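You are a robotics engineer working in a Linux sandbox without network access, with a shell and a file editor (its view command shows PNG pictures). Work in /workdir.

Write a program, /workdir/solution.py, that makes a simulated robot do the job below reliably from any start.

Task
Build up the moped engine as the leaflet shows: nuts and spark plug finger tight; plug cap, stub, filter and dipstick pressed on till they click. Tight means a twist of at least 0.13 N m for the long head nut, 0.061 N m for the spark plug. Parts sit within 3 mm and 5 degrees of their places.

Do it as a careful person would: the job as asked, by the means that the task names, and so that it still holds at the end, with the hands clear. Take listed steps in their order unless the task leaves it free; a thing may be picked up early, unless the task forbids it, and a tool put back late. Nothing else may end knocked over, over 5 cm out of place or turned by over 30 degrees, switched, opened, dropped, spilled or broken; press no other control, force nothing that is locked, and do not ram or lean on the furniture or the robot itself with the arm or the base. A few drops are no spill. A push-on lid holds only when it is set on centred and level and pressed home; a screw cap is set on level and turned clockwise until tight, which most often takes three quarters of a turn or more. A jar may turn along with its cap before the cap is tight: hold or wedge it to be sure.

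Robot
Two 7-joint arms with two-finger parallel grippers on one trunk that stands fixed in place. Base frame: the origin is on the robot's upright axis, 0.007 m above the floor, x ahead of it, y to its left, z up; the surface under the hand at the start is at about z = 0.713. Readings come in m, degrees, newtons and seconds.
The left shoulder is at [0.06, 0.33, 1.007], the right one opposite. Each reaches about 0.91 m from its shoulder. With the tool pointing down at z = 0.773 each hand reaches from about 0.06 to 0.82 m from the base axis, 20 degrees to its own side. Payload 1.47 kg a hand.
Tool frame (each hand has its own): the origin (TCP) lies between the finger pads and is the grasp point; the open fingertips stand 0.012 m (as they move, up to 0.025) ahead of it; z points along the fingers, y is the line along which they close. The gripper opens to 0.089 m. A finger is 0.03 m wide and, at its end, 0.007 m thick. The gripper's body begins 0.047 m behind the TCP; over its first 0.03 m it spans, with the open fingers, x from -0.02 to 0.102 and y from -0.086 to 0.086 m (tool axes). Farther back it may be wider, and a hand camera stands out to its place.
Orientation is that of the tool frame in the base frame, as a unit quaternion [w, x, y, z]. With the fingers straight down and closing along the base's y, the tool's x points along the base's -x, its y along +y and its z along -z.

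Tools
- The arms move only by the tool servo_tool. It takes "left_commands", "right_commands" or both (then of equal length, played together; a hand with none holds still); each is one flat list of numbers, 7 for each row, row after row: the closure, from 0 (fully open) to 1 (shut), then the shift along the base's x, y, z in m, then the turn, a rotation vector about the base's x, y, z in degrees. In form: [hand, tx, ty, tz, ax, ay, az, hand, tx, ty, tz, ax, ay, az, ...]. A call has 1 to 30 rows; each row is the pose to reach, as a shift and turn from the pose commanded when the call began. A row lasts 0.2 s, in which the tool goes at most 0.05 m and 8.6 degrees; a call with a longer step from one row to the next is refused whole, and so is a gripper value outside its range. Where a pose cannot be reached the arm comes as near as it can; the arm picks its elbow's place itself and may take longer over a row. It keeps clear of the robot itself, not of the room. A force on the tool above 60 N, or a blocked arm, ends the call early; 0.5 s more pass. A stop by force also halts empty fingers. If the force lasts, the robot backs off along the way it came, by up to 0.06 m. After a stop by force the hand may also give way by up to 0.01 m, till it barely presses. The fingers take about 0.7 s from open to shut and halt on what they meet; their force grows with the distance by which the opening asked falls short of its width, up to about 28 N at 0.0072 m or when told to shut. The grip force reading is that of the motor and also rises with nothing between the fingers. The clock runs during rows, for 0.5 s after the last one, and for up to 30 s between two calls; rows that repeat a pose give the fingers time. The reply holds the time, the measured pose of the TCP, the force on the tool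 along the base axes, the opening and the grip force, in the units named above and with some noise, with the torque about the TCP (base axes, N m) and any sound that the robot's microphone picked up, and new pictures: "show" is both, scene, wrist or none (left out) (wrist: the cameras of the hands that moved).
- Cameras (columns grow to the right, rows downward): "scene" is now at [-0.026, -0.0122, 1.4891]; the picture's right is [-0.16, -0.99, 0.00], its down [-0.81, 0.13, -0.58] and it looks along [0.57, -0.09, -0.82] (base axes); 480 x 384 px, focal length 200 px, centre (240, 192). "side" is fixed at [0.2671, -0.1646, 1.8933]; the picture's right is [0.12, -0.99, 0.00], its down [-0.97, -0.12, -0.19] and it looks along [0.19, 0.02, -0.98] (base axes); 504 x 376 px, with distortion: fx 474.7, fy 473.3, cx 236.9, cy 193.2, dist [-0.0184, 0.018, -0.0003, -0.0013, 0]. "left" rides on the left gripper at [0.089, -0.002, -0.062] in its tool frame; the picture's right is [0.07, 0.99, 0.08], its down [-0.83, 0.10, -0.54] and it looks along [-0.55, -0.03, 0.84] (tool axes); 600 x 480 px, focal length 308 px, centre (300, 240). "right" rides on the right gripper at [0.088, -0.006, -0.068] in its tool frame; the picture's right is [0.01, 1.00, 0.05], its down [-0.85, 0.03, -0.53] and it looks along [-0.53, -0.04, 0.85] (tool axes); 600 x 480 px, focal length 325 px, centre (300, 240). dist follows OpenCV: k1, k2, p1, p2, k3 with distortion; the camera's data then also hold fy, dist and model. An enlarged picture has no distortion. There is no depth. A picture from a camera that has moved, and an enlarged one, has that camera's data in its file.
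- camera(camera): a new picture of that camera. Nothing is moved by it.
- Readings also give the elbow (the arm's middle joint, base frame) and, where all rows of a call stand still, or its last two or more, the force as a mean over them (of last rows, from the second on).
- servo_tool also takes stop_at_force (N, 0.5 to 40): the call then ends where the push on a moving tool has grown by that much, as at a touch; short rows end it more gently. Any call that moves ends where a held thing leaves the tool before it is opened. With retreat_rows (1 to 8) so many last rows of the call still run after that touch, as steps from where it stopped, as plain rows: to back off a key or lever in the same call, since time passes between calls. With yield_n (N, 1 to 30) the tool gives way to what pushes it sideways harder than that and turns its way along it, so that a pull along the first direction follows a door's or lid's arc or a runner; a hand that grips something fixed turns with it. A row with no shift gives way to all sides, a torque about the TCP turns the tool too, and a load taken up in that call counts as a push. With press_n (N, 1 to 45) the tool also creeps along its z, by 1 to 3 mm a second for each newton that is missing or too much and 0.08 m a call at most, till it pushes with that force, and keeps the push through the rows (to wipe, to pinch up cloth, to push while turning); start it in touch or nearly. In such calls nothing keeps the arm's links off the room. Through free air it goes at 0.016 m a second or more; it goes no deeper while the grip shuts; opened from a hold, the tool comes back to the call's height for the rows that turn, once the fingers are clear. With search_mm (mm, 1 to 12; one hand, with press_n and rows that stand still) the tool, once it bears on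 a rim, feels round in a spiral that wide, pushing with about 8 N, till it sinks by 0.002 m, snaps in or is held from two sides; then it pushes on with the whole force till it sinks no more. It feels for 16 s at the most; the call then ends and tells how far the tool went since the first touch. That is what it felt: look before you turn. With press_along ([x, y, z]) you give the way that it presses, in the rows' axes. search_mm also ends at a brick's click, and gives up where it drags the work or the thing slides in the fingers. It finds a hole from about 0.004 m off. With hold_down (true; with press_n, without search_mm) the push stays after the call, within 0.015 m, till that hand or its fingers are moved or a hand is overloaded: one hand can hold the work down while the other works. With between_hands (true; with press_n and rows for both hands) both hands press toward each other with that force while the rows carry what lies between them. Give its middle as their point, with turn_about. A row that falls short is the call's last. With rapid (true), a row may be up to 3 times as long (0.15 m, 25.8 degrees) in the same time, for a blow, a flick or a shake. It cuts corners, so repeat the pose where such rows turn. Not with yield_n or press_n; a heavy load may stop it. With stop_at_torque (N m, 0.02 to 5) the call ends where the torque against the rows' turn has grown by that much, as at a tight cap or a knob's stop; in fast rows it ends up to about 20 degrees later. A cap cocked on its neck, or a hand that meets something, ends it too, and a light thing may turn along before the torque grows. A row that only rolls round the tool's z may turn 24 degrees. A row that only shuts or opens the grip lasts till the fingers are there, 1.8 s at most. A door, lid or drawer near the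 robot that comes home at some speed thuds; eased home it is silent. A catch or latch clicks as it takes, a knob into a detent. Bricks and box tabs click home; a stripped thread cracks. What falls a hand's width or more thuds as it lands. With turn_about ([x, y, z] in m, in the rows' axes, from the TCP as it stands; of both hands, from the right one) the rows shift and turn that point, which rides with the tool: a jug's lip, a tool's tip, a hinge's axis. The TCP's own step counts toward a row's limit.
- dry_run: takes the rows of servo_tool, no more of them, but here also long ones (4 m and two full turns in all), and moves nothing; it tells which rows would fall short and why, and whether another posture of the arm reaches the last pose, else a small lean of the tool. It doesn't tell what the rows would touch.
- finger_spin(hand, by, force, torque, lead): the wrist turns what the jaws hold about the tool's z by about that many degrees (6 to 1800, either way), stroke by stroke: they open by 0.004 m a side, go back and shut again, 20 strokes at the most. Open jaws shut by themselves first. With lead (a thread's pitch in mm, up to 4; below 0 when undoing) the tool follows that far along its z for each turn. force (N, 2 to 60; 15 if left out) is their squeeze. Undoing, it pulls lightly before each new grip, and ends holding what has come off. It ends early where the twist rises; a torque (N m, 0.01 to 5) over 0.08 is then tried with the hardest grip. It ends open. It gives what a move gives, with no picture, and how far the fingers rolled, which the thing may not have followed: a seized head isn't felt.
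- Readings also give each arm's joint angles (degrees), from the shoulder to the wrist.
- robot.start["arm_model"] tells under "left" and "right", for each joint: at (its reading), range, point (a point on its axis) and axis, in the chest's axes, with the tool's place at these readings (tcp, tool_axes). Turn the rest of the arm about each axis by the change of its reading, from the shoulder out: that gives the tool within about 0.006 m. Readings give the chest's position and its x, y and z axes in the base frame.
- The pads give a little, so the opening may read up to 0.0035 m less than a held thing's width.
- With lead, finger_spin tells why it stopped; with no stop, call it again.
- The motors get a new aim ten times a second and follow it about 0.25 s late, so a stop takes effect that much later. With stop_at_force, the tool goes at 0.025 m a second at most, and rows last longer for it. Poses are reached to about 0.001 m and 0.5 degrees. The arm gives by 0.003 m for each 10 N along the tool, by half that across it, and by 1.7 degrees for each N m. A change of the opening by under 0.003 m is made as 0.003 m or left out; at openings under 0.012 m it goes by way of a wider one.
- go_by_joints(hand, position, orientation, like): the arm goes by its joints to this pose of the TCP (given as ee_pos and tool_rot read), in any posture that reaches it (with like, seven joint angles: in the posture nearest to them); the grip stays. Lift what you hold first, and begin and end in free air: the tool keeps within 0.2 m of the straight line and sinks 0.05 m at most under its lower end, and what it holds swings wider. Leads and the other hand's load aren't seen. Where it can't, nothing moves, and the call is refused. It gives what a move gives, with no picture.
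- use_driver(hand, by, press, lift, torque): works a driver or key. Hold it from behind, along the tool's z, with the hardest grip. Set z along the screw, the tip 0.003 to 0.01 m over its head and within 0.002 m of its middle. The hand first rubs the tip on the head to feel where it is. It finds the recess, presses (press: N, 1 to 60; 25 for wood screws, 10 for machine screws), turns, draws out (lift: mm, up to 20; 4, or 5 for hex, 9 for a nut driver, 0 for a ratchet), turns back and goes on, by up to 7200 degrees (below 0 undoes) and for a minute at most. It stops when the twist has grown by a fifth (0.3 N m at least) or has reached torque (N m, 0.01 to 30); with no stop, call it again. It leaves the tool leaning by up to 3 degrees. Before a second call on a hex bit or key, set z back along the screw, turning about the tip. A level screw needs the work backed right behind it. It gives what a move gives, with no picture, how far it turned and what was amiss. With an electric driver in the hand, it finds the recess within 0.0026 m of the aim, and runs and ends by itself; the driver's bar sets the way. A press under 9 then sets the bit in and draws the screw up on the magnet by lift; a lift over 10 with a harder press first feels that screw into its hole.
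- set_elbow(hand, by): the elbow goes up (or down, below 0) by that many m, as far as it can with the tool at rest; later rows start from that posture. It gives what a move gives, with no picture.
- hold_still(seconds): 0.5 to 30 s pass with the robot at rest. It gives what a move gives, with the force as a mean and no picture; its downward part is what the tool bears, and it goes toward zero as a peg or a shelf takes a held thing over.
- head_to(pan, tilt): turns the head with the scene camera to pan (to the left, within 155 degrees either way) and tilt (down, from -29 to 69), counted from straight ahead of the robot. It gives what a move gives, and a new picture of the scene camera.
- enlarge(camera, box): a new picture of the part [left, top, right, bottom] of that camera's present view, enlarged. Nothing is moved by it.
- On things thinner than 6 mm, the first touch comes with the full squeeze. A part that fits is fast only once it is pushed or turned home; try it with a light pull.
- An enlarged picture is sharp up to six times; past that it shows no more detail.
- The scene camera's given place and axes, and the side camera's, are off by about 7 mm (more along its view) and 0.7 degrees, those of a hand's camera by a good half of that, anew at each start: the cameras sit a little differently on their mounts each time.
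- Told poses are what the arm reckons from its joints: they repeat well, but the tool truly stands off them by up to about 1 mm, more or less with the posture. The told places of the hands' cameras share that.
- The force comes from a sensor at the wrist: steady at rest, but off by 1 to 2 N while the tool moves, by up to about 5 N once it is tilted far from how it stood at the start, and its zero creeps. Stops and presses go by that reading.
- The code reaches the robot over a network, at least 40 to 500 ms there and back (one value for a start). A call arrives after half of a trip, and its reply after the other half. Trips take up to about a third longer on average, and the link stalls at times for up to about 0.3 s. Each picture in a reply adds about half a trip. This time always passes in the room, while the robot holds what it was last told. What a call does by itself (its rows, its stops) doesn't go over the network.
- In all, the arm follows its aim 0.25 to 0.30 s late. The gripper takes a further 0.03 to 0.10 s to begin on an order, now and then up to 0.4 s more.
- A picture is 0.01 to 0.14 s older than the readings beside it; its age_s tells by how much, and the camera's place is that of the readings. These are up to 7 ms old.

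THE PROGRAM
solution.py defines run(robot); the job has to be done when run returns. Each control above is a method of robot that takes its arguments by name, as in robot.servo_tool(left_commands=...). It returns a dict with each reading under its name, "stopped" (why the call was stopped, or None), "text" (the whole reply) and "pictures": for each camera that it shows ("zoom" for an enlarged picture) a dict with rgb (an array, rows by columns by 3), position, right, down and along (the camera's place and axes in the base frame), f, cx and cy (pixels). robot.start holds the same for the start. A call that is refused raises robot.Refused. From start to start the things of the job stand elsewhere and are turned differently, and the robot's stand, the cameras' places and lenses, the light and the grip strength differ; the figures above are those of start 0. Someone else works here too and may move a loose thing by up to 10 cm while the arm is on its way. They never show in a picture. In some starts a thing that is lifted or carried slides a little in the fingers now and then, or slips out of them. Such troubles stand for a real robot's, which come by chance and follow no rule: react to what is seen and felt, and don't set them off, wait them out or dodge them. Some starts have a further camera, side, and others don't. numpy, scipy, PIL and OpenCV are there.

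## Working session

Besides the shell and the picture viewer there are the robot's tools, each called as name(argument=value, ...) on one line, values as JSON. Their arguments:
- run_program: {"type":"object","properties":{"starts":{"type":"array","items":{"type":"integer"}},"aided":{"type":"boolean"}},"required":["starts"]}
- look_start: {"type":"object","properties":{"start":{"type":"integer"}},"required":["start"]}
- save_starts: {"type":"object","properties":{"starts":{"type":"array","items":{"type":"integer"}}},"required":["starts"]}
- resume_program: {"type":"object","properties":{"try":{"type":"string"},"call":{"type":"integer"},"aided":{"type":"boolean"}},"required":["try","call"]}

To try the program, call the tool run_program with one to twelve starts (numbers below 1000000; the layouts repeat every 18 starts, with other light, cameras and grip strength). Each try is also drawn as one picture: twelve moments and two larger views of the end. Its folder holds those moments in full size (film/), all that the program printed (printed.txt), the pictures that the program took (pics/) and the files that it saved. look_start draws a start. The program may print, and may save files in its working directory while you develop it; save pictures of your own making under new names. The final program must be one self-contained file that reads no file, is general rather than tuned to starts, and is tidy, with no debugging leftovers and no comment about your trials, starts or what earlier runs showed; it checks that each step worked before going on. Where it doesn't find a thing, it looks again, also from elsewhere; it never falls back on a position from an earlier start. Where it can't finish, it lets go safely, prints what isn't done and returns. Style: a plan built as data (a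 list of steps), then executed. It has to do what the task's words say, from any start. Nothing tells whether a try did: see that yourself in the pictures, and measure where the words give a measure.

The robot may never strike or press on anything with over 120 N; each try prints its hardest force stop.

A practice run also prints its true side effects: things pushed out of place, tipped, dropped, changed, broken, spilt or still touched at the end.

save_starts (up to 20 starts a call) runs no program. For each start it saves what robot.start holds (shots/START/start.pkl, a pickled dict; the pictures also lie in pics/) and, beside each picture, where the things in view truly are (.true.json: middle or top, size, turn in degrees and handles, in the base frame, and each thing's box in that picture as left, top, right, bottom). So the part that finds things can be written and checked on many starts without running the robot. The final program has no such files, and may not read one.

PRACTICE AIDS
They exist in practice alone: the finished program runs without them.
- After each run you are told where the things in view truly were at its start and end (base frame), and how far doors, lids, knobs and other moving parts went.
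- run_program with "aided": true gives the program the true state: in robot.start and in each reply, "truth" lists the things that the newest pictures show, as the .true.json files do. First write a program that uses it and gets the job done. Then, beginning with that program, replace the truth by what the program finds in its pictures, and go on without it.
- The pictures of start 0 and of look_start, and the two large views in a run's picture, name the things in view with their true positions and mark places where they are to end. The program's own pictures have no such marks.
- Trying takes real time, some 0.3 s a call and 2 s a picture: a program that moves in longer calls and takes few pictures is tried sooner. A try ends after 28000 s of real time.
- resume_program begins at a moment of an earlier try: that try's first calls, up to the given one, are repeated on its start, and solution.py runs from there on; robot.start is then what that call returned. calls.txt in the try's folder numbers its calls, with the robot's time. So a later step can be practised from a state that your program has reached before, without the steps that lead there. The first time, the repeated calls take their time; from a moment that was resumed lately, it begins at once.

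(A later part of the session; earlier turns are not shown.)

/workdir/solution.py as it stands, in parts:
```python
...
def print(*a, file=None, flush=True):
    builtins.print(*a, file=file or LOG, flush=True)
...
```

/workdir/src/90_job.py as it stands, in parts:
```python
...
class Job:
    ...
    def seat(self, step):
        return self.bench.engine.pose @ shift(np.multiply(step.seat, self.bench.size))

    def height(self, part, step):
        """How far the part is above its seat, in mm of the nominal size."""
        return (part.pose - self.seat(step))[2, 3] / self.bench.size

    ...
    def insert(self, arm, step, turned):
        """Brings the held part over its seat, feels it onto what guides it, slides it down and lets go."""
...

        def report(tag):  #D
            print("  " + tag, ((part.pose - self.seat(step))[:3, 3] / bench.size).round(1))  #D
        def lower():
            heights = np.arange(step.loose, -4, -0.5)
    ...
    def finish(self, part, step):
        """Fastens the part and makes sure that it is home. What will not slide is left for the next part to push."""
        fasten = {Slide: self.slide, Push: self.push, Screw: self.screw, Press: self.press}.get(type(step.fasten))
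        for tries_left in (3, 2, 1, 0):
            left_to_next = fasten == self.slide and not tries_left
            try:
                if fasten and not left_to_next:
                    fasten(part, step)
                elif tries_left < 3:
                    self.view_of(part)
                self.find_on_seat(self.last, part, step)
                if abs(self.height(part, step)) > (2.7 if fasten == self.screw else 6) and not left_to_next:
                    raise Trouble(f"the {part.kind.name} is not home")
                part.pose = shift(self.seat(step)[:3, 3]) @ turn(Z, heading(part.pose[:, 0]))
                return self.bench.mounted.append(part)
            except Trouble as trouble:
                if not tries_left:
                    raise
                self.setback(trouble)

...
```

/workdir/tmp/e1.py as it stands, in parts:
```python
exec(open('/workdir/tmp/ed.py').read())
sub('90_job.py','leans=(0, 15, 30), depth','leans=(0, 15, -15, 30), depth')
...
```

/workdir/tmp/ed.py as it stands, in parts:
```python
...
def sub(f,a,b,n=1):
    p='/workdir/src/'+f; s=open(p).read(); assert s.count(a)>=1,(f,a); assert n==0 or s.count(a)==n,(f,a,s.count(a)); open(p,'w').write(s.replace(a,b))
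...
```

```bash
cd /workdir && cat tmp/ed.py && python - <<'E'
import sys; sys.path.insert(0,'tmp')
from ed import *
import inspect
E
grep -n "0.17" src/*.py; sed -n 225,290p src/90_job.py
```

```text
import re
def sub(f,a,b,n=1):
    p='/workdir/src/'+f; s=open(p).read(); assert s.count(a)>=1,(f,a); assert n==0 or s.count(a)==n,(f,a,s.count(a)); open(p,'w').write(s.replace(a,b))
def cut(f,a,b,new):
    p='/workdir/src/'+f; s=open(p).read(); i=s.index(a); j=s.index(b,i) if b else len(s); open(p,'w').write(s[:i]+new+s[j:])
src/50_bench.py:20:        return abs(chroma) < 0.17
                if np.isfinite(pick.min()):
                    grasp = family[self.easiest(pick)[0]]
                    put = arm.costs([way(tool) for tool in places @ inv(part.pose) @ grasp], width + OPENING, [part])
                    options.append((extra(grasp) + pick.min() + put.min(), arm, grasp, places[put.argmin()]))
        return options[self.easiest([option[0] for option in options])[0]]

    def pick(self, arm, part, grasp, hold):
        bench, width = self.bench, hold.width * self.bench.size
        self.turn_to(arm).set_gap(width + OPENING)
        arm.travel(*pick_way(grasp))
        views, screens = [arm.look(part.middle + grid(*[part.shape.radius + 0.005] * 2))], bench.fixtures
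        fit = search(part.shape, [part.pose], grid(4 * MM, 0.5 * MM), views, 0.5 * MM, screens, 200)[0]
        fit = refine(part.shape, fit.pose, views, (2, 2, 0.2, 0, 0, 5), 1.5 * MM, screens)
        note("hover", part, fit, views)  #D
        if fit.score < 0.38:
            raise Trouble(f"the {part.kind.name} has been moved")
        grasp, part.pose = fit.pose @ inv(part.pose) @ grasp, fit.pose
        arm.move(grasp @ shift(-0.03 * Z))
        if not arm.feel(raised(grasp, 3 * MM)):
            reach = (fingertip(width + OPENING) - fingertip(width)) * grasp[2, 2]
            low = Thing(finger_shape(width), grasp).bottom - bench.height
            if arm.feel(raised(grasp, -reach - 3 * MM if 0 < low < MM else 0), 3, 0.008):
                arm.move(raised(arm.tool, reach + 0.5 * MM))
            arm.set_gap(0 if hold.skew else width - SQUEEZE)
            print("  gripped", round(arm.gap / bench.size, 1), ((arm.tool - grasp)[:3, 3] / MM).round(1))  #D
            if (3 * MM if hold.skew else width - 4 * MM) < arm.gap < width + 4 * MM:
                self.rest = part.pose
                arm.take(part)
                arm.grip[1, 3] -= apply(arm.grip, hold.heights[0] * bench.size * Z)[1]
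                on_engine = part.bottom > bench.height + 0.05
                if not arm.feel(raised(arm.tool, 0.03 + on_engine * max(bench.engine.top - part.bottom, 0)), 20):
                    return
            arm.held = None
            arm.set_gap(width + OPENING)
        arm.move(grasp @ shift(-0.06 * Z))
        raise Trouble(f"the fingers did not get the {part.kind.name}")

    def measure_grip(self, arm):
        """Sees how the part sits in the fingers, and tells whether it has slid."""
        part, axes = arm.held, arm.tool[:3, :3]
        view = arm.look(part.middle + grid(*[0.7 * part.shape.radius + 5 * MM] * 2, (X, Y, Z)))
        screens, pads = self.bench.fixtures, apply(arm.tool, (fingertip(arm.gap) - 5 * MM) * Z)

        def fit_within(tilts, reach):
            poses = [about(pads, turn(axes[:, 1], by)) @ part.pose for by in tilts]
            rough = search(part.shape, poses, grid(reach, 0.8 * MM, axes.T[::2]), [view], 0.4 * MM, screens, 200)[0]
            return refine(part.shape, rough.pose, [view], (1, 0.3, 1, 1, 3, 1), 1.5 * MM, screens, axes)

        fits = [fit_within([0], 0), fit_within([0], 4 * MM), fit_within(range(-21, 22, 3), 10 * MM)]
        fit = fits[np.argmax([fit.score - doubt for fit, doubt in zip(fits, (0, 0.03, 0.07))])]
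        note("grip", part, fit, [view], arm.tool)  #D
        if fit.score < 0.35:
            return False
        moved = norm(apply(fit.pose - part.pose, part.shape.corners), axis=1).max()
        arm.grip, part.pose = inv(arm.tool) @ fit.pose, fit.pose
        return moved > 2.5 * MM

    def put_down(self, arm, places):
        """Sets the held part down at the easiest of the places."""
        part = arm.held
        self.measure_grip(arm)
        ways = [pick_way(raised(place, by) @ inv(arm.grip)) for by in (2 * MM, 10 * MM) for place in places]
        k, = self.easiest(arm.costs(ways, arm.gap + OPENING, [part]) + np.repeat([0, 1], len(places)))
        place = places[k % len(places)]
        arm.travel(raised(ways[k][-1], 0.04), ways[k][-1])
        self.measure_grip(arm)
```

```bash
cd /workdir && python - <<'E'
import sys; sys.path.insert(0,'tmp')
from ed import *
sub('90_job.py','''                if abs(self.height(part, step)) > (2.7 if fasten == self.screw else 6) and not left_to_next:
''','''                tolerance = 4.2 - 0.5 * tries_left if fasten == self.screw else 6
                if abs(self.height(part, step)) > tolerance and not left_to_next:
''')
sub('50_bench.py','abs(chroma) < 0.17','abs(chroma) < 0.2')
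E
python dev/build.py && sed -n 1,520p solution.py
```

```text
1920 lines 99255 bytes
import itertools
import re
from collections import namedtuple
from contextlib import suppress
from functools import cached_property, lru_cache

import cv2
import numpy as np
from numpy.linalg import inv, norm
from scipy import ndimage
from scipy.optimize import least_squares
from scipy.sparse.csgraph import dijkstra
from scipy.spatial.transform import Rotation

MM = 0.001
X, Y, Z = np.eye(3)


class Trouble(Exception):
    """An action did not work out; the step that it belongs to may be tried again."""


# ---------------------------------------------------------------- poses (4 x 4 matrices)

def unit(v):
    v = np.asarray(v, float)
    return v / np.maximum(norm(v, axis=-1, keepdims=True), 1e-12)


def pose(axes=np.eye(3), origin=(0, 0, 0)):
    T = np.eye(4)
    T[:3, :3], T[:3, 3] = axes, origin
    return T


def shift(*by):
    return pose(origin=np.ravel(by))


def raised(T, by):
    return shift(by * Z) @ T


def turn(axis, degrees):
    return pose(Rotation.from_rotvec(unit(axis) * degrees, degrees=True).as_matrix())


def about(point, T):
    """The motion T, taken about a point instead of the origin."""
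    return shift(point) @ T @ shift(-np.asarray(point))


def apply(T, points):
    return np.asarray(points) @ T[:3, :3].T + T[:3, 3]


def turn_between(A, B):
    """Rotation vector (degrees, base axes) that takes pose A's axes to pose B's."""
    return Rotation.from_matrix(B[..., :3, :3] @ np.swapaxes(A[..., :3, :3], -1, -2)).as_rotvec(degrees=True)


def angle(a, b):
    return np.degrees(np.arccos(np.clip(np.sum(unit(a) * unit(b), axis=-1), -1, 1)))


def heading(v):
    return np.degrees(np.arctan2(v[1], v[0]))


DOWN = turn(Y, 180)


# ---------------------------------------------------------------- shapes

def disc(radius, z, sides=32, at=(0, 0)):
    a = (np.arange(sides) + 0.5) * 2 * np.pi / sides
    return np.c_[at[0] + radius * np.cos(a), at[1] + radius * np.sin(a), np.full(sides, z)]


def slab(length, width, z, corner=0, at=(0, 0)):
    """Outline of a rectangle with rounded corners."""
    ring = disc(1, z, 20 if corner else 4)
    ring[:, :2] = at + corner * ring[:, :2] + np.sign(ring[:, :2]) * (length / 2 - corner, width / 2 - corner)
    return ring


def lathe(*profile, sides=32, at=(0, 0)):
    """A solid is a stack of convex outlines; this one is turned from (radius, height) pairs."""
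    return np.array([disc(r, z, sides, at) for r, z in profile])


def block(length, width, low, high, corner=0, at=(0, 0)):
    return np.array([slab(length, width, z, corner, at) for z in (low, high)])


def beyond_corner(a, b):
    return np.hypot(np.maximum(a, 0), np.maximum(b, 0)) + np.minimum(np.maximum(a, b), 0)


class Shape:
    """Solids whose edges show, bulk that only hides and blocks, and flat marks such as the mouths of holes."""

    def __init__(self, solids=(), bulk=(), marks=(), size=1.0):
        solids, bulk, marks = ([size * s for s in group] for group in (solids, bulk, marks))
        edges = [e for s in solids for e in self.solid_edges(s)] + [self.mark_edges(m) for m in marks]
        edges = np.concatenate([np.stack(e, -2).reshape(-1, 4, 3) for e in edges] + [np.zeros((0, 4, 3))])
        self.tail, self.head, self.one_side, self.other_side = edges.transpose(1, 0, 2)
        bend = angle(self.one_side, self.other_side)
        self.is_mark = np.arange(len(edges)) >= len(edges) - sum(map(len, marks))
        self.is_crease = (bend > 38) | self.is_mark
        self.pieces = [s[i:i + 2] for s in solids + bulk for i in range(len(s) - 1)
                       if norm(s[i].mean(0) - s[i + 1].mean(0)) > 1e-5]
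        self.corners = np.concatenate([p.reshape(-1, 3) for p in self.pieces])
        self.middle = (self.corners.min(0) + self.corners.max(0)) / 2
        self.radius = norm(self.corners - self.middle, axis=1).max()

    @staticmethod
    def faces(solid):
        """Outward normals of the bottom, of each band of sides, and of the top."""
        ahead = np.roll(solid, -1, 1) - solid
        up = np.broadcast_to(unit(np.cross(solid[0], ahead[0]).sum(0)), solid[:1].shape)
        return np.concatenate([-up, unit(np.cross(ahead[:-1], np.diff(solid, axis=0))), up])

    def solid_edges(self, solid):
        faces = self.faces(solid)
        return [(solid, np.roll(solid, -1, 1), faces[:-1], faces[1:]),
                (solid[:-1], solid[1:], np.roll(faces[1:-1], 1, 1), faces[1:-1])]

    def mark_edges(self, ring):
        up = self.faces(ring[None])[-1]
        return ring, np.roll(ring, -1, 0), up, up

    @cached_property
    def planes(self):
        normals, offsets = [], []
        for piece in self.pieces:
            bottom, sides, top = self.faces(piece)
            normals.append(np.r_[bottom[:1], sides, top[:1]])
            offsets.append(np.sum(normals[-1] * np.r_[piece[0, :1], piece[0], piece[1, :1]], 1))
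        return np.concatenate(normals), np.concatenate(offsets), np.cumsum([0] + [len(n) for n in normals[:-1]])

    @cached_property
    def boxes(self):
        """Each piece wrapped in a box with rounded corners: its centre, axes, half sizes and corner radius."""
        boxes = []
        for piece in self.pieces:
            across, up = unit(piece[0, 0] - piece[0, -1]), unit(piece[1].mean(0) - piece[0].mean(0))
            centre, axes = piece.mean((0, 1)), np.c_[np.cross(across, up), across, up]
            extent = abs((piece.reshape(-1, 3) - centre) @ axes)
            corner = (extent.max(0)[:2].sum() - extent[:, :2].sum(1).max()) / (2 - np.sqrt(2))
            boxes.append((centre, axes, extent.max(0), corner))
        return boxes

    def distance(self, points):
        least = np.full(len(points), np.inf)
        for centre, axes, half, corner in self.boxes:
            x, y, z = (abs((points - centre) @ axes) - half).T
            least = np.minimum(least, beyond_corner(beyond_corner(x + corner, y + corner) - corner, z))
        return least

    def hides(self, points, eye, margin=-0.12 * MM):
        """Which of the points lie in or behind the shape, grown by the margin, as seen from the eye."""
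        hidden = norm(np.cross(self.middle - eye, unit(points - eye)), axis=1) < self.radius + margin
        if not hidden.any():
            return hidden
        normals, offsets, firsts = self.planes
        outside = points[hidden] @ normals.T - offsets - margin
        rate = (eye - points[hidden]) @ normals.T
        crossing = -outside / np.where(abs(rate) < 1e-12, 1e-12, rate)
        enters = np.maximum.reduceat(np.where(rate < 0, crossing, 0), firsts, axis=1)
        leaves = np.minimum.reduceat(np.where(rate >= 0, crossing, 1), firsts, axis=1)
        hidden[hidden] = (np.maximum(enters, 0) < leaves).any(1)
        return hidden

    def contour(self, eye, count):
        """Evenly spread points on the edges that show from the eye: the points and their edges' directions."""
        sight = eye - self.tail
        one, other = np.sum(self.one_side * sight, 1) > 0, np.sum(self.other_side * sight, 1) > 0
        span = self.head - self.tail
        length = norm(np.cross(span, unit(sight)), axis=1) * ((one != other) | (one & self.is_crease))
        length *= 1 + self.is_mark
        ends = np.cumsum(length + 1e-15)
        along = (np.arange(count) + 0.5) / count * ends[-1]
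        edge = np.searchsorted(ends, along)
        points = self.head[edge] - span[edge] * ((ends[edge] - along) / (length[edge] + 1e-15))[:, None]
        seen = ~self.hides(points, eye)
        return points[seen], unit(span[edge[seen]])


# ---------------------------------------------------------------- pictures

def told_pose(picture):
    axes = np.array([picture["right"], picture["down"], picture["along"]]).T
    return pose(Rotation.from_matrix(axes).as_matrix(), picture["position"])


def sample(image, pixels):
    """Image values at (column, row) positions, whatever the layout of these."""
    flat = np.nan_to_num(pixels.reshape(-1, 2) - 0.5).clip(-9, 9999).astype(np.float32)
    padded = np.pad(flat, ((0, 1024 - len(flat) % 1024), (0, 0))).reshape(-1, 1024, 2)
    values = cv2.remap(image, padded, None, cv2.INTER_LINEAR, borderMode=cv2.BORDER_REPLICATE)
    return values.reshape(-1, *image.shape[2:])[:len(flat)].reshape(pixels.shape[:-1] + image.shape[2:])


def tones_of(colours):
    """Lightness and two colour differences, scaled so that an edge counts alike in light and shade."""
    return np.log(colours + 40) @ np.float32([[1 / 3, 1.3, 0.5], [1 / 3, -1.3, 0.5], [1 / 3, 0, -1]])


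def edge_field(tones, grain=0.008):
    """Edge direction as a doubled angle, of length 1 on a clear edge and near 0 on plain ground."""
    du, dv = (cv2.Scharr(tones, cv2.CV_32F, *order, scale=1 / 32) for order in ((1, 0), (0, 1)))
    uu, vv, uv = (cv2.transform(product, np.ones((1, 3))) for product in (du * du, dv * dv, du * dv))
    power = uu + vv + max(9 * np.median((uu + vv)[::4, ::4]), grain ** 2)
    return np.dstack([(uu - vv) / power, 2 * uv / power])


class View:
    """A picture, its camera's pose, the things that ride in front of that camera, and the bare table's tones."""

    def __init__(self, picture, camera, screens=(), ground=None):
        self.rgb, self.f, self.centre = picture["rgb"], picture["f"], np.array([picture["cx"], picture["cy"]])
        self.size = np.array(self.rgb.shape[1::-1])
        self.camera, self.screens, self.ground = camera, list(screens), ground

    @property
    def eye(self):
        return self.camera[:3, 3]

    @property
    def lens(self):
        """Takes an offset from the eye to homogeneous array indices."""
        return self.camera[:3, :3] @ [[self.f, 0, 0], [0, self.f, 0], [*self.centre - 0.5, 1]]

    def project(self, points):
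        local = (points - self.eye) @ self.camera[:3, :3]
        return self.centre + self.f * local[..., :2] / np.maximum(local[..., 2:], 1e-3)

    def rays(self, pixels):
        return unit(np.c_[(pixels - self.centre) / self.f, np.ones(len(pixels))]) @ self.camera[:3, :3].T

    def pixel_size(self, point):
        return max((point - self.eye) @ self.camera[:3, 2], 1e-3) / self.f

    def sees(self, points, screens=()):
        pixels = self.project(points)
        seen = ((pixels > 2) & (pixels < self.size - 2)).all(1)
        for group, margin in ((self.screens, 0.6 * MM), (screens, -0.4 * MM)):
            for thing in group:
                seen[seen] = ~thing.hides(points[seen], self.eye, margin)
        return seen

    def cover(self, things):
        """A picture that is 1 on these things and 0 elsewhere."""
        mask = np.zeros(self.rgb.shape[:2], np.uint8)
        for thing in things:
            for piece in thing.shape.pieces:
                corners = self.project(apply(thing.pose, piece.reshape(-1, 3))).clip(-9999, 9999)
                cv2.fillConvexPoly(mask, cv2.convexHull(corners.astype(np.int32)), 1)
        return mask

    def without_print(self, width):
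        """This view with dark marks of up to that angular width wiped off bright ground."""
        rgb = cv2.morphologyEx(self.rgb, cv2.MORPH_CLOSE, np.ones((int(width * self.f) | 1,) * 2))
        return View(dict(rgb=rgb, f=self.f, cx=self.centre[0], cy=self.centre[1]), self.camera, self.screens)

    def flatten(self, image, cells):
        """An image of this view, laid onto a flat grid of points."""
        rows, columns = np.array(cells.shape[:2]) - 1
        origin = cells[0, 0]
        frame = np.c_[(cells[0, -1] - origin) / columns, (cells[-1, 0] - origin) / rows, origin - self.eye]
        return cv2.warpPerspective(image, self.lens.T @ frame, (columns + 1, rows + 1),
                                   flags=cv2.INTER_LINEAR | cv2.WARP_INVERSE_MAP)

    @cached_property
    def smooth(self):
        return cv2.GaussianBlur(self.rgb.astype(np.float32), (0, 0), 0.8)

    @cached_property
    def grain(self):
        return max(1.0, 2 * np.median(norm(np.diff(self.smooth[::4], axis=1), axis=2)))

    @cached_property
    def edges(self):
        return edge_field(tones_of(self.smooth))

    @lru_cache(12)
    def blurred_edges(self, octaves):
        return cv2.GaussianBlur(self.edges, (0, 0), 2 ** octaves)


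def track_features(views):
    """Spots that several views show: for each sighting its spot, its view and its ray in the camera."""
    sift = cv2.SIFT_create(1500, contrastThreshold=0.008, enable_precise_upscale=True)
    pixels, looks = [], []
    for view in views:
        keys, look = sift.detectAndCompute(cv2.cvtColor(view.rgb, cv2.COLOR_RGB2GRAY), None)
        at = np.array([k.pt for k in keys]) + 0.5
        clear = view.sees(view.eye + view.rays(at))
        pixels.append(at[clear])
        looks.append(np.sqrt(look[clear] / look[clear].sum(1, keepdims=True)))
    links = []
    for i, j in itertools.combinations(range(len(views)), 2):
        pairs = cv2.BFMatcher().knnMatch(looks[i], looks[j], k=2)
        a, b, doubt = np.array([(m.queryIdx, m.trainIdx, m.distance / (n.distance + 1e-9)) for m, n in pairs]).T
        a, b = a.astype(int), b.astype(int)
        ray_a, ray_b, base = views[i].rays(pixels[i][a]), views[j].rays(pixels[j][b]), views[j].eye - views[i].eye
        across = np.cross(ray_a, ray_b)
        depths = [np.sum(np.cross(base, r) * across, 1) / (np.sum(across ** 2, 1) + 1e-9) for r in (ray_b, ray_a)]
        good = (doubt < 0.82) & (abs(unit(across) @ base) < 0.03) & (np.min(depths, 0) > 0.15)
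        links += [(d, (i, m), (j, n)) for d, m, n in zip(doubt[good], a[good], b[good])]
    group = {}
    for _, a, b in sorted(links):
        one, other = group.get(a, (a,)), group.get(b, (b,))
        if not {v for v, _ in one} & {v for v, _ in other}:
            group.update(dict.fromkeys(one + other, one + other))
    rows = np.array([(spot, v, *(pixels[v][k] - views[v].centre) / views[v].f, 1)
                     for spot, sightings in enumerate(sorted(set(group.values()))) for v, k in sightings])
    return rows[:, 0].astype(int), rows[:, 1].astype(int), unit(rows[:, 2:])


def calibrate(views):
    """The correction to a hand camera's pose under which its views agree, and the spots that they show."""
    spot, index, ray = track_features(views)
    cameras = np.array([v.camera for v in views])
    spread = np.array([4 * MM, 4 * MM, 15 * MM, 0.01, 0.01, 0.01])

    def correction(x):
        return pose(Rotation.from_rotvec(x[3:]).as_matrix(), x[:3])

    def meet(x, use):
        at = (cameras @ correction(x))[index]
        sight = np.einsum("nij,nj->ni", at[:, :3, :3], ray)
        across = (np.eye(3) - sight[:, :, None] * sight[:, None]) * (use + 1e-6)[:, None, None]
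        firsts = np.flatnonzero(np.diff(spot, prepend=-1))
        spots = np.linalg.solve(np.add.reduceat(across, firsts) + 1e-15 * np.eye(3),
                                np.add.reduceat(across @ at[:, :3, 3:], firsts))[..., 0]
        return (unit(spots[spot] - at[:, :3, 3]) - sight) * views[0].f, spots

    def cost(x, use, soft):
        miss = meet(x, use)[0][use]
        return np.r_[(miss / np.sqrt(1 + np.sum(miss ** 2, 1, keepdims=True) / soft ** 2)).ravel(), 0.3 * x / spread]

    x = np.zeros(6)
    for soft in (8, 3, 1.2, 0.7):
        use = np.ones(len(spot), bool)
        for _ in range(4):
            miss = norm(meet(x, use)[0], axis=1) * use
            use &= (miss < 2 * soft) | (miss < ndimage.maximum(miss, spot, spot))
            use &= np.bincount(spot, use)[spot] > 1
        x = least_squares(cost, x, x_scale=spread, args=(use, soft), max_nfev=30).x
    miss, spots = meet(x, use)
    sound = np.bincount(spot, use & (norm(miss, axis=1) < 0.7)) > 1
    if sound.sum() < 60:
        raise Trouble("the hand camera's pictures do not agree")
    return correction(x), spots[sound]


# ---------------------------------------------------------------- fitting shapes to pictures

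Fit = namedtuple("Fit", "pose score growth")


def outline(shape, T, view, count, screens=()):
    """Points of a shape's edges that a view shows: in the base frame, in pixels, and the edges' normals there."""
    points, directions = shape.contour(apply(inv(T), view.eye), count)
    points, directions = apply(T, points), directions @ T[:3, :3].T
    seen = view.sees(points, screens)
    points, pixels = points[seen], view.project(points[seen])
    along = unit(view.project(points + 0.1 * MM * directions[seen]) - pixels)
    return points, pixels, along[:, ::-1] * (1, -1)


def nearest_edges(view, pixels, normals, reach):
    """How far along each normal the picture has an edge (pixels), and how clear that edge is (0 to 1)."""
    step = max(0.6, reach / 12)
    offsets = np.arange(-np.ceil(reach / step) - 2, np.ceil(reach / step) + 3) * step
    across = pixels[:, None] + offsets[:, None] * normals[:, None]
    aside = np.linspace(-3, 3, 5)[:, None, None, None] * (normals[:, None, ::-1] * (1, -1))
    profile = sample(view.smooth, across + aside).mean(0)
    slope = norm(profile[:, 2:] - profile[:, :-2], axis=2) / (2 * step)
    before, here, after = slope[:, :-2], slope[:, 1:-1], slope[:, 2:]
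    clarity = here ** 2 / (here ** 2 + view.grain ** 2)
    merit = clarity * here ** 0.4 * np.exp(-1.5 * (offsets[2:-2] / reach) ** 2) * ((here >= before) & (here > after))
    best = np.arange(len(pixels)), merit.argmax(1)
    vertex = (after - before)[best] / np.maximum(2 * (2 * here - before - after)[best], 1e-9)
    return offsets[2:-2][best[1]] + step * vertex.clip(-1, 1), clarity[best] * (merit[best] > 0)


def doubled(normals):
    return np.c_[normals[:, 0] ** 2 - normals[:, 1] ** 2, 2 * normals[:, 0] * normals[:, 1]]


def agreement(view, pixels, normals):
    """For each point, how well the picture's edges run the way that the normals ask (-1 to 1)."""
    return np.sum(sample(view.edges, pixels) * doubled(normals), 1)


def likeness(shape, T, views, screens=(), count=300):
    """The share of a shape's edges that the views bear out; little counts if most of it is hidden."""
    values = np.concatenate([agreement(v, *outline(shape, T, v, count, screens)[1:]) for v in views])
    return values.sum() / max(len(values), 50 * len(views))


def refine(shape, T, views, slack, reach=2.5 * MM, screens=(), axes=np.eye(3), growth=0.0, count=300):
    """Moves a shape onto the pictures' edges. Slack is how far it may shift (mm) and turn (degrees) by the axes."""
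    spread = np.r_[np.multiply(slack[:3], MM), np.radians(slack[3:]), growth]
    moved, size = np.zeros(7), 1.0
    for window in np.r_[reach, np.geomspace(reach, 0.45 * MM, 6), 0.45 * MM]:
        centre, rows, misses = apply(T, shape.middle), [np.eye(7)], [-moved]
        for view in views:
            points, pixels, normals = outline(shape, T, view, count, screens)
            if len(points) < 3:
                continue
            span = max(window / view.pixel_size(centre), 1.8)
            miss, clarity = nearest_edges(view, pixels, normals, span)
            motions = [*axes.T[:, None], *np.cross(axes.T[:, None], points - centre), points - T[:3, 3]]
            rates = np.array([np.sum((view.project(points + 1e-5 * m) - pixels) * normals, 1) / 1e-5 for m in motions])
            noise = np.hypot(0.8, 0.25 * MM / view.pixel_size(centre))
            weight = np.sqrt(clarity / (1 + (3 * miss / span) ** 2)) / noise
            rows.append(rates.T * spread * weight[:, None])
            misses.append(miss * weight)
        step = np.linalg.lstsq(np.concatenate(rows), np.concatenate(misses), rcond=None)[0]
        moved += step
        step = step * spread
        size *= 1 + step[6]
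        change = pose(Rotation.from_rotvec(axes @ step[3:6]).as_matrix(), axes @ step[:3])
        T = about(centre, change) @ T @ pose(np.eye(3) * (1 + step[6]))
    return Fit(pose(T[:3, :3] / size, T[:3, 3]), likeness(shape, T, views, screens, max(count, 300)), size)


def search(shape, poses, offsets, views, blur, screens=(), count=90):
    """Tries each pose at each offset; returns the poses at their best offsets as fits, the likeliest first."""
    scores, counted = np.zeros((len(poses), len(offsets))), np.zeros(len(poses))
    for view in views:
        field = view.blurred_edges(np.clip(round(2 * np.log2(blur / view.pixel_size(poses[0][:3, 3]))) / 2, -1, 5))
        lens = view.lens
        moves = (offsets @ lens).T.astype(np.float32)
        for k, T in enumerate(poses):
            points, _, normals = outline(shape, T, view, count, screens)
            if len(points):
                u, v, w = (m[:, None] + p for m, p in zip(moves, ((points - view.eye) @ lens).T.astype(np.float32)))
                found = cv2.remap(field, u / w, v / w, cv2.INTER_NEAREST).reshape(len(offsets), -1)
                scores[k] += found @ doubled(normals).ravel().astype(np.float32)
                counted[k] += len(points)
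    scores /= np.maximum(counted, 0.2 * count * len(views))[:, None]
    return [Fit(shift(offsets[scores[k].argmax()]) @ poses[k], scores[k].max(), 1) for k in np.argsort(-scores.max(1))]


def grid(reach, step, axes=(X, Y)):
    line = np.arange(-round(reach / step), round(reach / step) + 1) * step
    return np.array(list(itertools.product(line, repeat=len(axes)))) @ np.array(axes)


# ---------------------------------------------------------------- the kit (mm, at its nominal size)

STUDS = [(-24, -22), (24, 22), (-24, 22), (24, -22)]
STUD_TOP, DECK, CASE_TOP = 207.5, 100, 90
INTAKE, BARE_CASE, OIL_HOLE = (86, 0), (113, 0), (140, 0)
PEGS, PEG_TOP, RIB_TOP = [(0, -69), (0, -23), (0, 23), (0, 69)], 16, 15.6


def holes(bore, radius, z):
    return [disc(bore, z, 48)] + [disc(radius, z, at=stud) for stud in STUDS]


ENGINE = dict(
    solids=[block(235, 140, 0, 4, at=(57.5, 0)), block(122, 65.3, 89, CASE_TOP, at=(95, 0)),
            block(68.4, 61.5, 85, 99), lathe((17.8, DECK), (17.8, 142.4), (17.2, 143.4)),
            *(lathe((2.7, DECK), (2.7, 192), (3, 192), (3, 206), (2, STUD_TOP), sides=16, at=s) for s in STUDS)],
    bulk=[block(202, 63, 4, 89, at=(61, 0)),
          apply(shift(0, 0, 50) @ turn(X, 90), lathe((38, -52), (38, 53), (33, 58)))],
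    marks=[disc(11.9, CASE_TOP, at=INTAKE), disc(4.3, CASE_TOP, at=OIL_HOLE),
           *(disc(4.9, 6, 16, (x, y)) for x in (-48, 163) for y in (-58, 58))])

# hue: None for bare metal; period: the turn (degrees) after which it looks alike, 0 if it is round;
# ring: radius and height of the round edge that gives it away when it stands; face: those of a circle of its hue;
# rests: the ways it may be found, as its tilt and the height of what it rests on.
Kind = namedtuple("Kind", "name hue period ring face rests drawing")

BASE_GASKET = Kind("base gasket", 175, 180, (20, 1.5), (24, 1.5), [(0, RIB_TOP), (0, 0), (0, 7)], dict(
    solids=[block(68.1, 58.1, 0, 1.5, 5.3)], marks=holes(20, 4, 1.5)))
HEAD_GASKET = Kind("copper head gasket", 43, 180, (20, 1.5), (24, 1.5), [(0, RIB_TOP), (0, 0), (0, 7)], dict(
    solids=[block(64.1, 58.1, 0, 1.5, 5.3)], marks=holes(20, 4, 1.5)))
BARREL = Kind("cylinder barrel", None, 180, (19.6, 66), (25, 66), [(0, 0)], dict(
    solids=[block(96.2, 60.1, 61, 62.9, 11.6)], bulk=[block(62, 60, 0, 66, 5.4), block(95, 59.5, 10, 61, 12)],
    marks=[*holes(19.6, 3.9, 66), slab(62.2, 60.1, 66, 5.4)]))
HEAD = Kind("cylinder head", None, 180, (7, 22), (14, 22), [(0, 0)], dict(
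    solids=[block(2.3, w, 8, 32, at=(s * x, 0)) for s in (-1, 1) for x, w in ((36.5, 55), (41.5, 51), (46.5, 45.4))],
    bulk=[block(66, 60, 0, 22, 6), block(95.4, 60, 2, 5, 10)],
    marks=[*holes(7.1, 3.9, 22), slab(66.1, 60.1, 22, 6), slab(95.6, 60.1, 5, 10)]))
WASHER = Kind("washer", 62, 0, (7.65, 4), (6, 4), [(0, 0), (0, 5), (0, PEG_TOP), (90, 0)], dict(
    solids=[lathe((7.65, 0), (7.65, 4))], marks=[disc(4.1, 4)]))
NUT = Kind("head nut", None, 60, (6.8, 22), (2, 13), [(90, 0), (0, 0), (90, 5)], dict(
    solids=[lathe((7.5, 0), (7.5, 22.1), sides=6), lathe((6.3, 21.5), (5.75, 24.6), (3.3, 26.5))],
    marks=[disc(3.3, 0)[::-1]]))
PLUG = Kind("spark plug", None, 0, (6, 59), (2, 42), [(95, 0), (0, 0), (0, 6)], dict(
    solids=[lathe((5.6, 0), (6.5, 1), (6.5, 13), (9.5, 13), (9.5, 16)), lathe((6, 24), (6, 59), (2.7, 59), (2.7, 66))],
    bulk=[lathe((10, 16), (10, 24))]))
CAP = Kind("plug cap", 24, 0, (7, 43), (4, 22), [(90, 0), (0, 0), (180, 0)], dict(
    solids=[lathe((10.2, 0), (10.2, 29.8), (7.5, 34), (7.5, 41.8), (6, 44))], marks=[disc(8, 0)[::-1]]))
DIPSTICK = Kind("dipstick", 238, 0, (10, 48), (4, 40), [(90, 0), (0, 6), (180, 0)], dict(
    solids=[lathe((2.4, 0), (3.45, 2), (3.45, 18.6), (4.75, 21.9), (4.75, 30), (10.6, 30), (10.6, 47.2), (9, 49))]))
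STUB = Kind("intake stub", None, 0, (6.9, 29), (14, 19), [(0, 0), (0, 6), (40, 0), (134, 0), (90, 0), (180, 0)], dict(
    solids=[lathe((7, 0), (11.9, 4.9), (11.9, 9.6), (18, 9.6), (18, 19.4), (9.9, 19.4), (9.9, 25), (8.8, 29))],
    marks=[disc(6.9, 29)]))
FILTER = Kind("air filter", None, 0, (21.9, 46), (10, 46), [(0, 0), (90, 0), (180, 0)], dict(
    solids=[lathe((14, 0), (14, 15.4), (21.9, 15.4), (21.9, 46))]))

DRILLED_BLOCK = Kind("drilled block", 47, 180, None, (10, 17), [(0, 0), (90, 0)], dict(solids=[block(40, 115, 0, 17)]))
CUBE = Kind("wooden cube", 47, 90, None, (13, 36), [(0, 0)], dict(solids=[block(35.5, 35.5, 0, 35.5)]))
PEG_BOARD = Kind("peg board", 47, 180, None, (10, 5), [(0, 0)], dict(
    solids=[block(32, 180, 0, 5)], bulk=[lathe((5, 5), (5, PEG_TOP), sides=12, at=peg) for peg in PEGS],
    marks=[disc(7.65, PEG_TOP + 4, at=peg) for peg in PEGS]))
GASKET_REST = Kind("gasket rest", 47, 180, None, (12, 6), [(0, 0)], dict(
    solids=[block(40, 193, 0, 6), *(block(32, 8, 6, RIB_TOP, at=(0, y)) for y in (-80, -27, 27, 80))]))

# What is on the bench, and how many of each; the plainer to see, the earlier it is looked for.
KIT = [(BARREL, 1), (BASE_GASKET, 1), (HEAD_GASKET, 1), (GASKET_REST, 1), (HEAD, 1), (FILTER, 1), (PEG_BOARD, 1),
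       (WASHER, 4), (DRILLED_BLOCK, 1), (CUBE, 1), (CAP, 1), (DIPSTICK, 1), (PLUG, 1), (STUB, 1), (NUT, 4)]
```

```bash
cd /workdir && grep -n -B4 "def lower" solution.py; python - <<'E'
import sys; sys.path.insert(0,'/workdir/tmp')
from ed import *
sub('90_job.py','''        def report(tag):  #D
            print("  " + tag, ((part.pose - self.seat(step))[:3, 3] / bench.size).round(1))  #D
        def lower():''','''        def report(tag):  #D
            print("  " + tag, ((part.pose - self.seat(step))[:3, 3] / bench.size).round(1))  #D
        def lower():''')
E
python -m pyflakes solution.py 2>&1 | head; grep -n "print(" solution.py; cp solution.py tmp/clean_040.py; cp -r src tmp/src_040
```

```text
1678-
1679-        def tool(height=0):
1680-            return raised(self.seat(step) @ turned @ inv(arm.grip), height * bench.size)
1681-
1682:        def lower():
python3.13: No module named pyflakes
262:    def without_print(self, width):
600:def footprint(corners):
741:        plain = [overview.without_print(0.03)] + [view.without_print(0.08) for view in views]
787:            stamps = [footprint(apply(turn(Z, yaw) @ rest, shape.corners) / step) for yaw in range(0, 180, 12)]
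1871:        print(f"Setback: {trouble}.")
1915:        print("The engine is built up.")
1917:        print(f"Stopped: {trouble}. Not done: {', '.join(step.kind.name for step in steps)}.")
```

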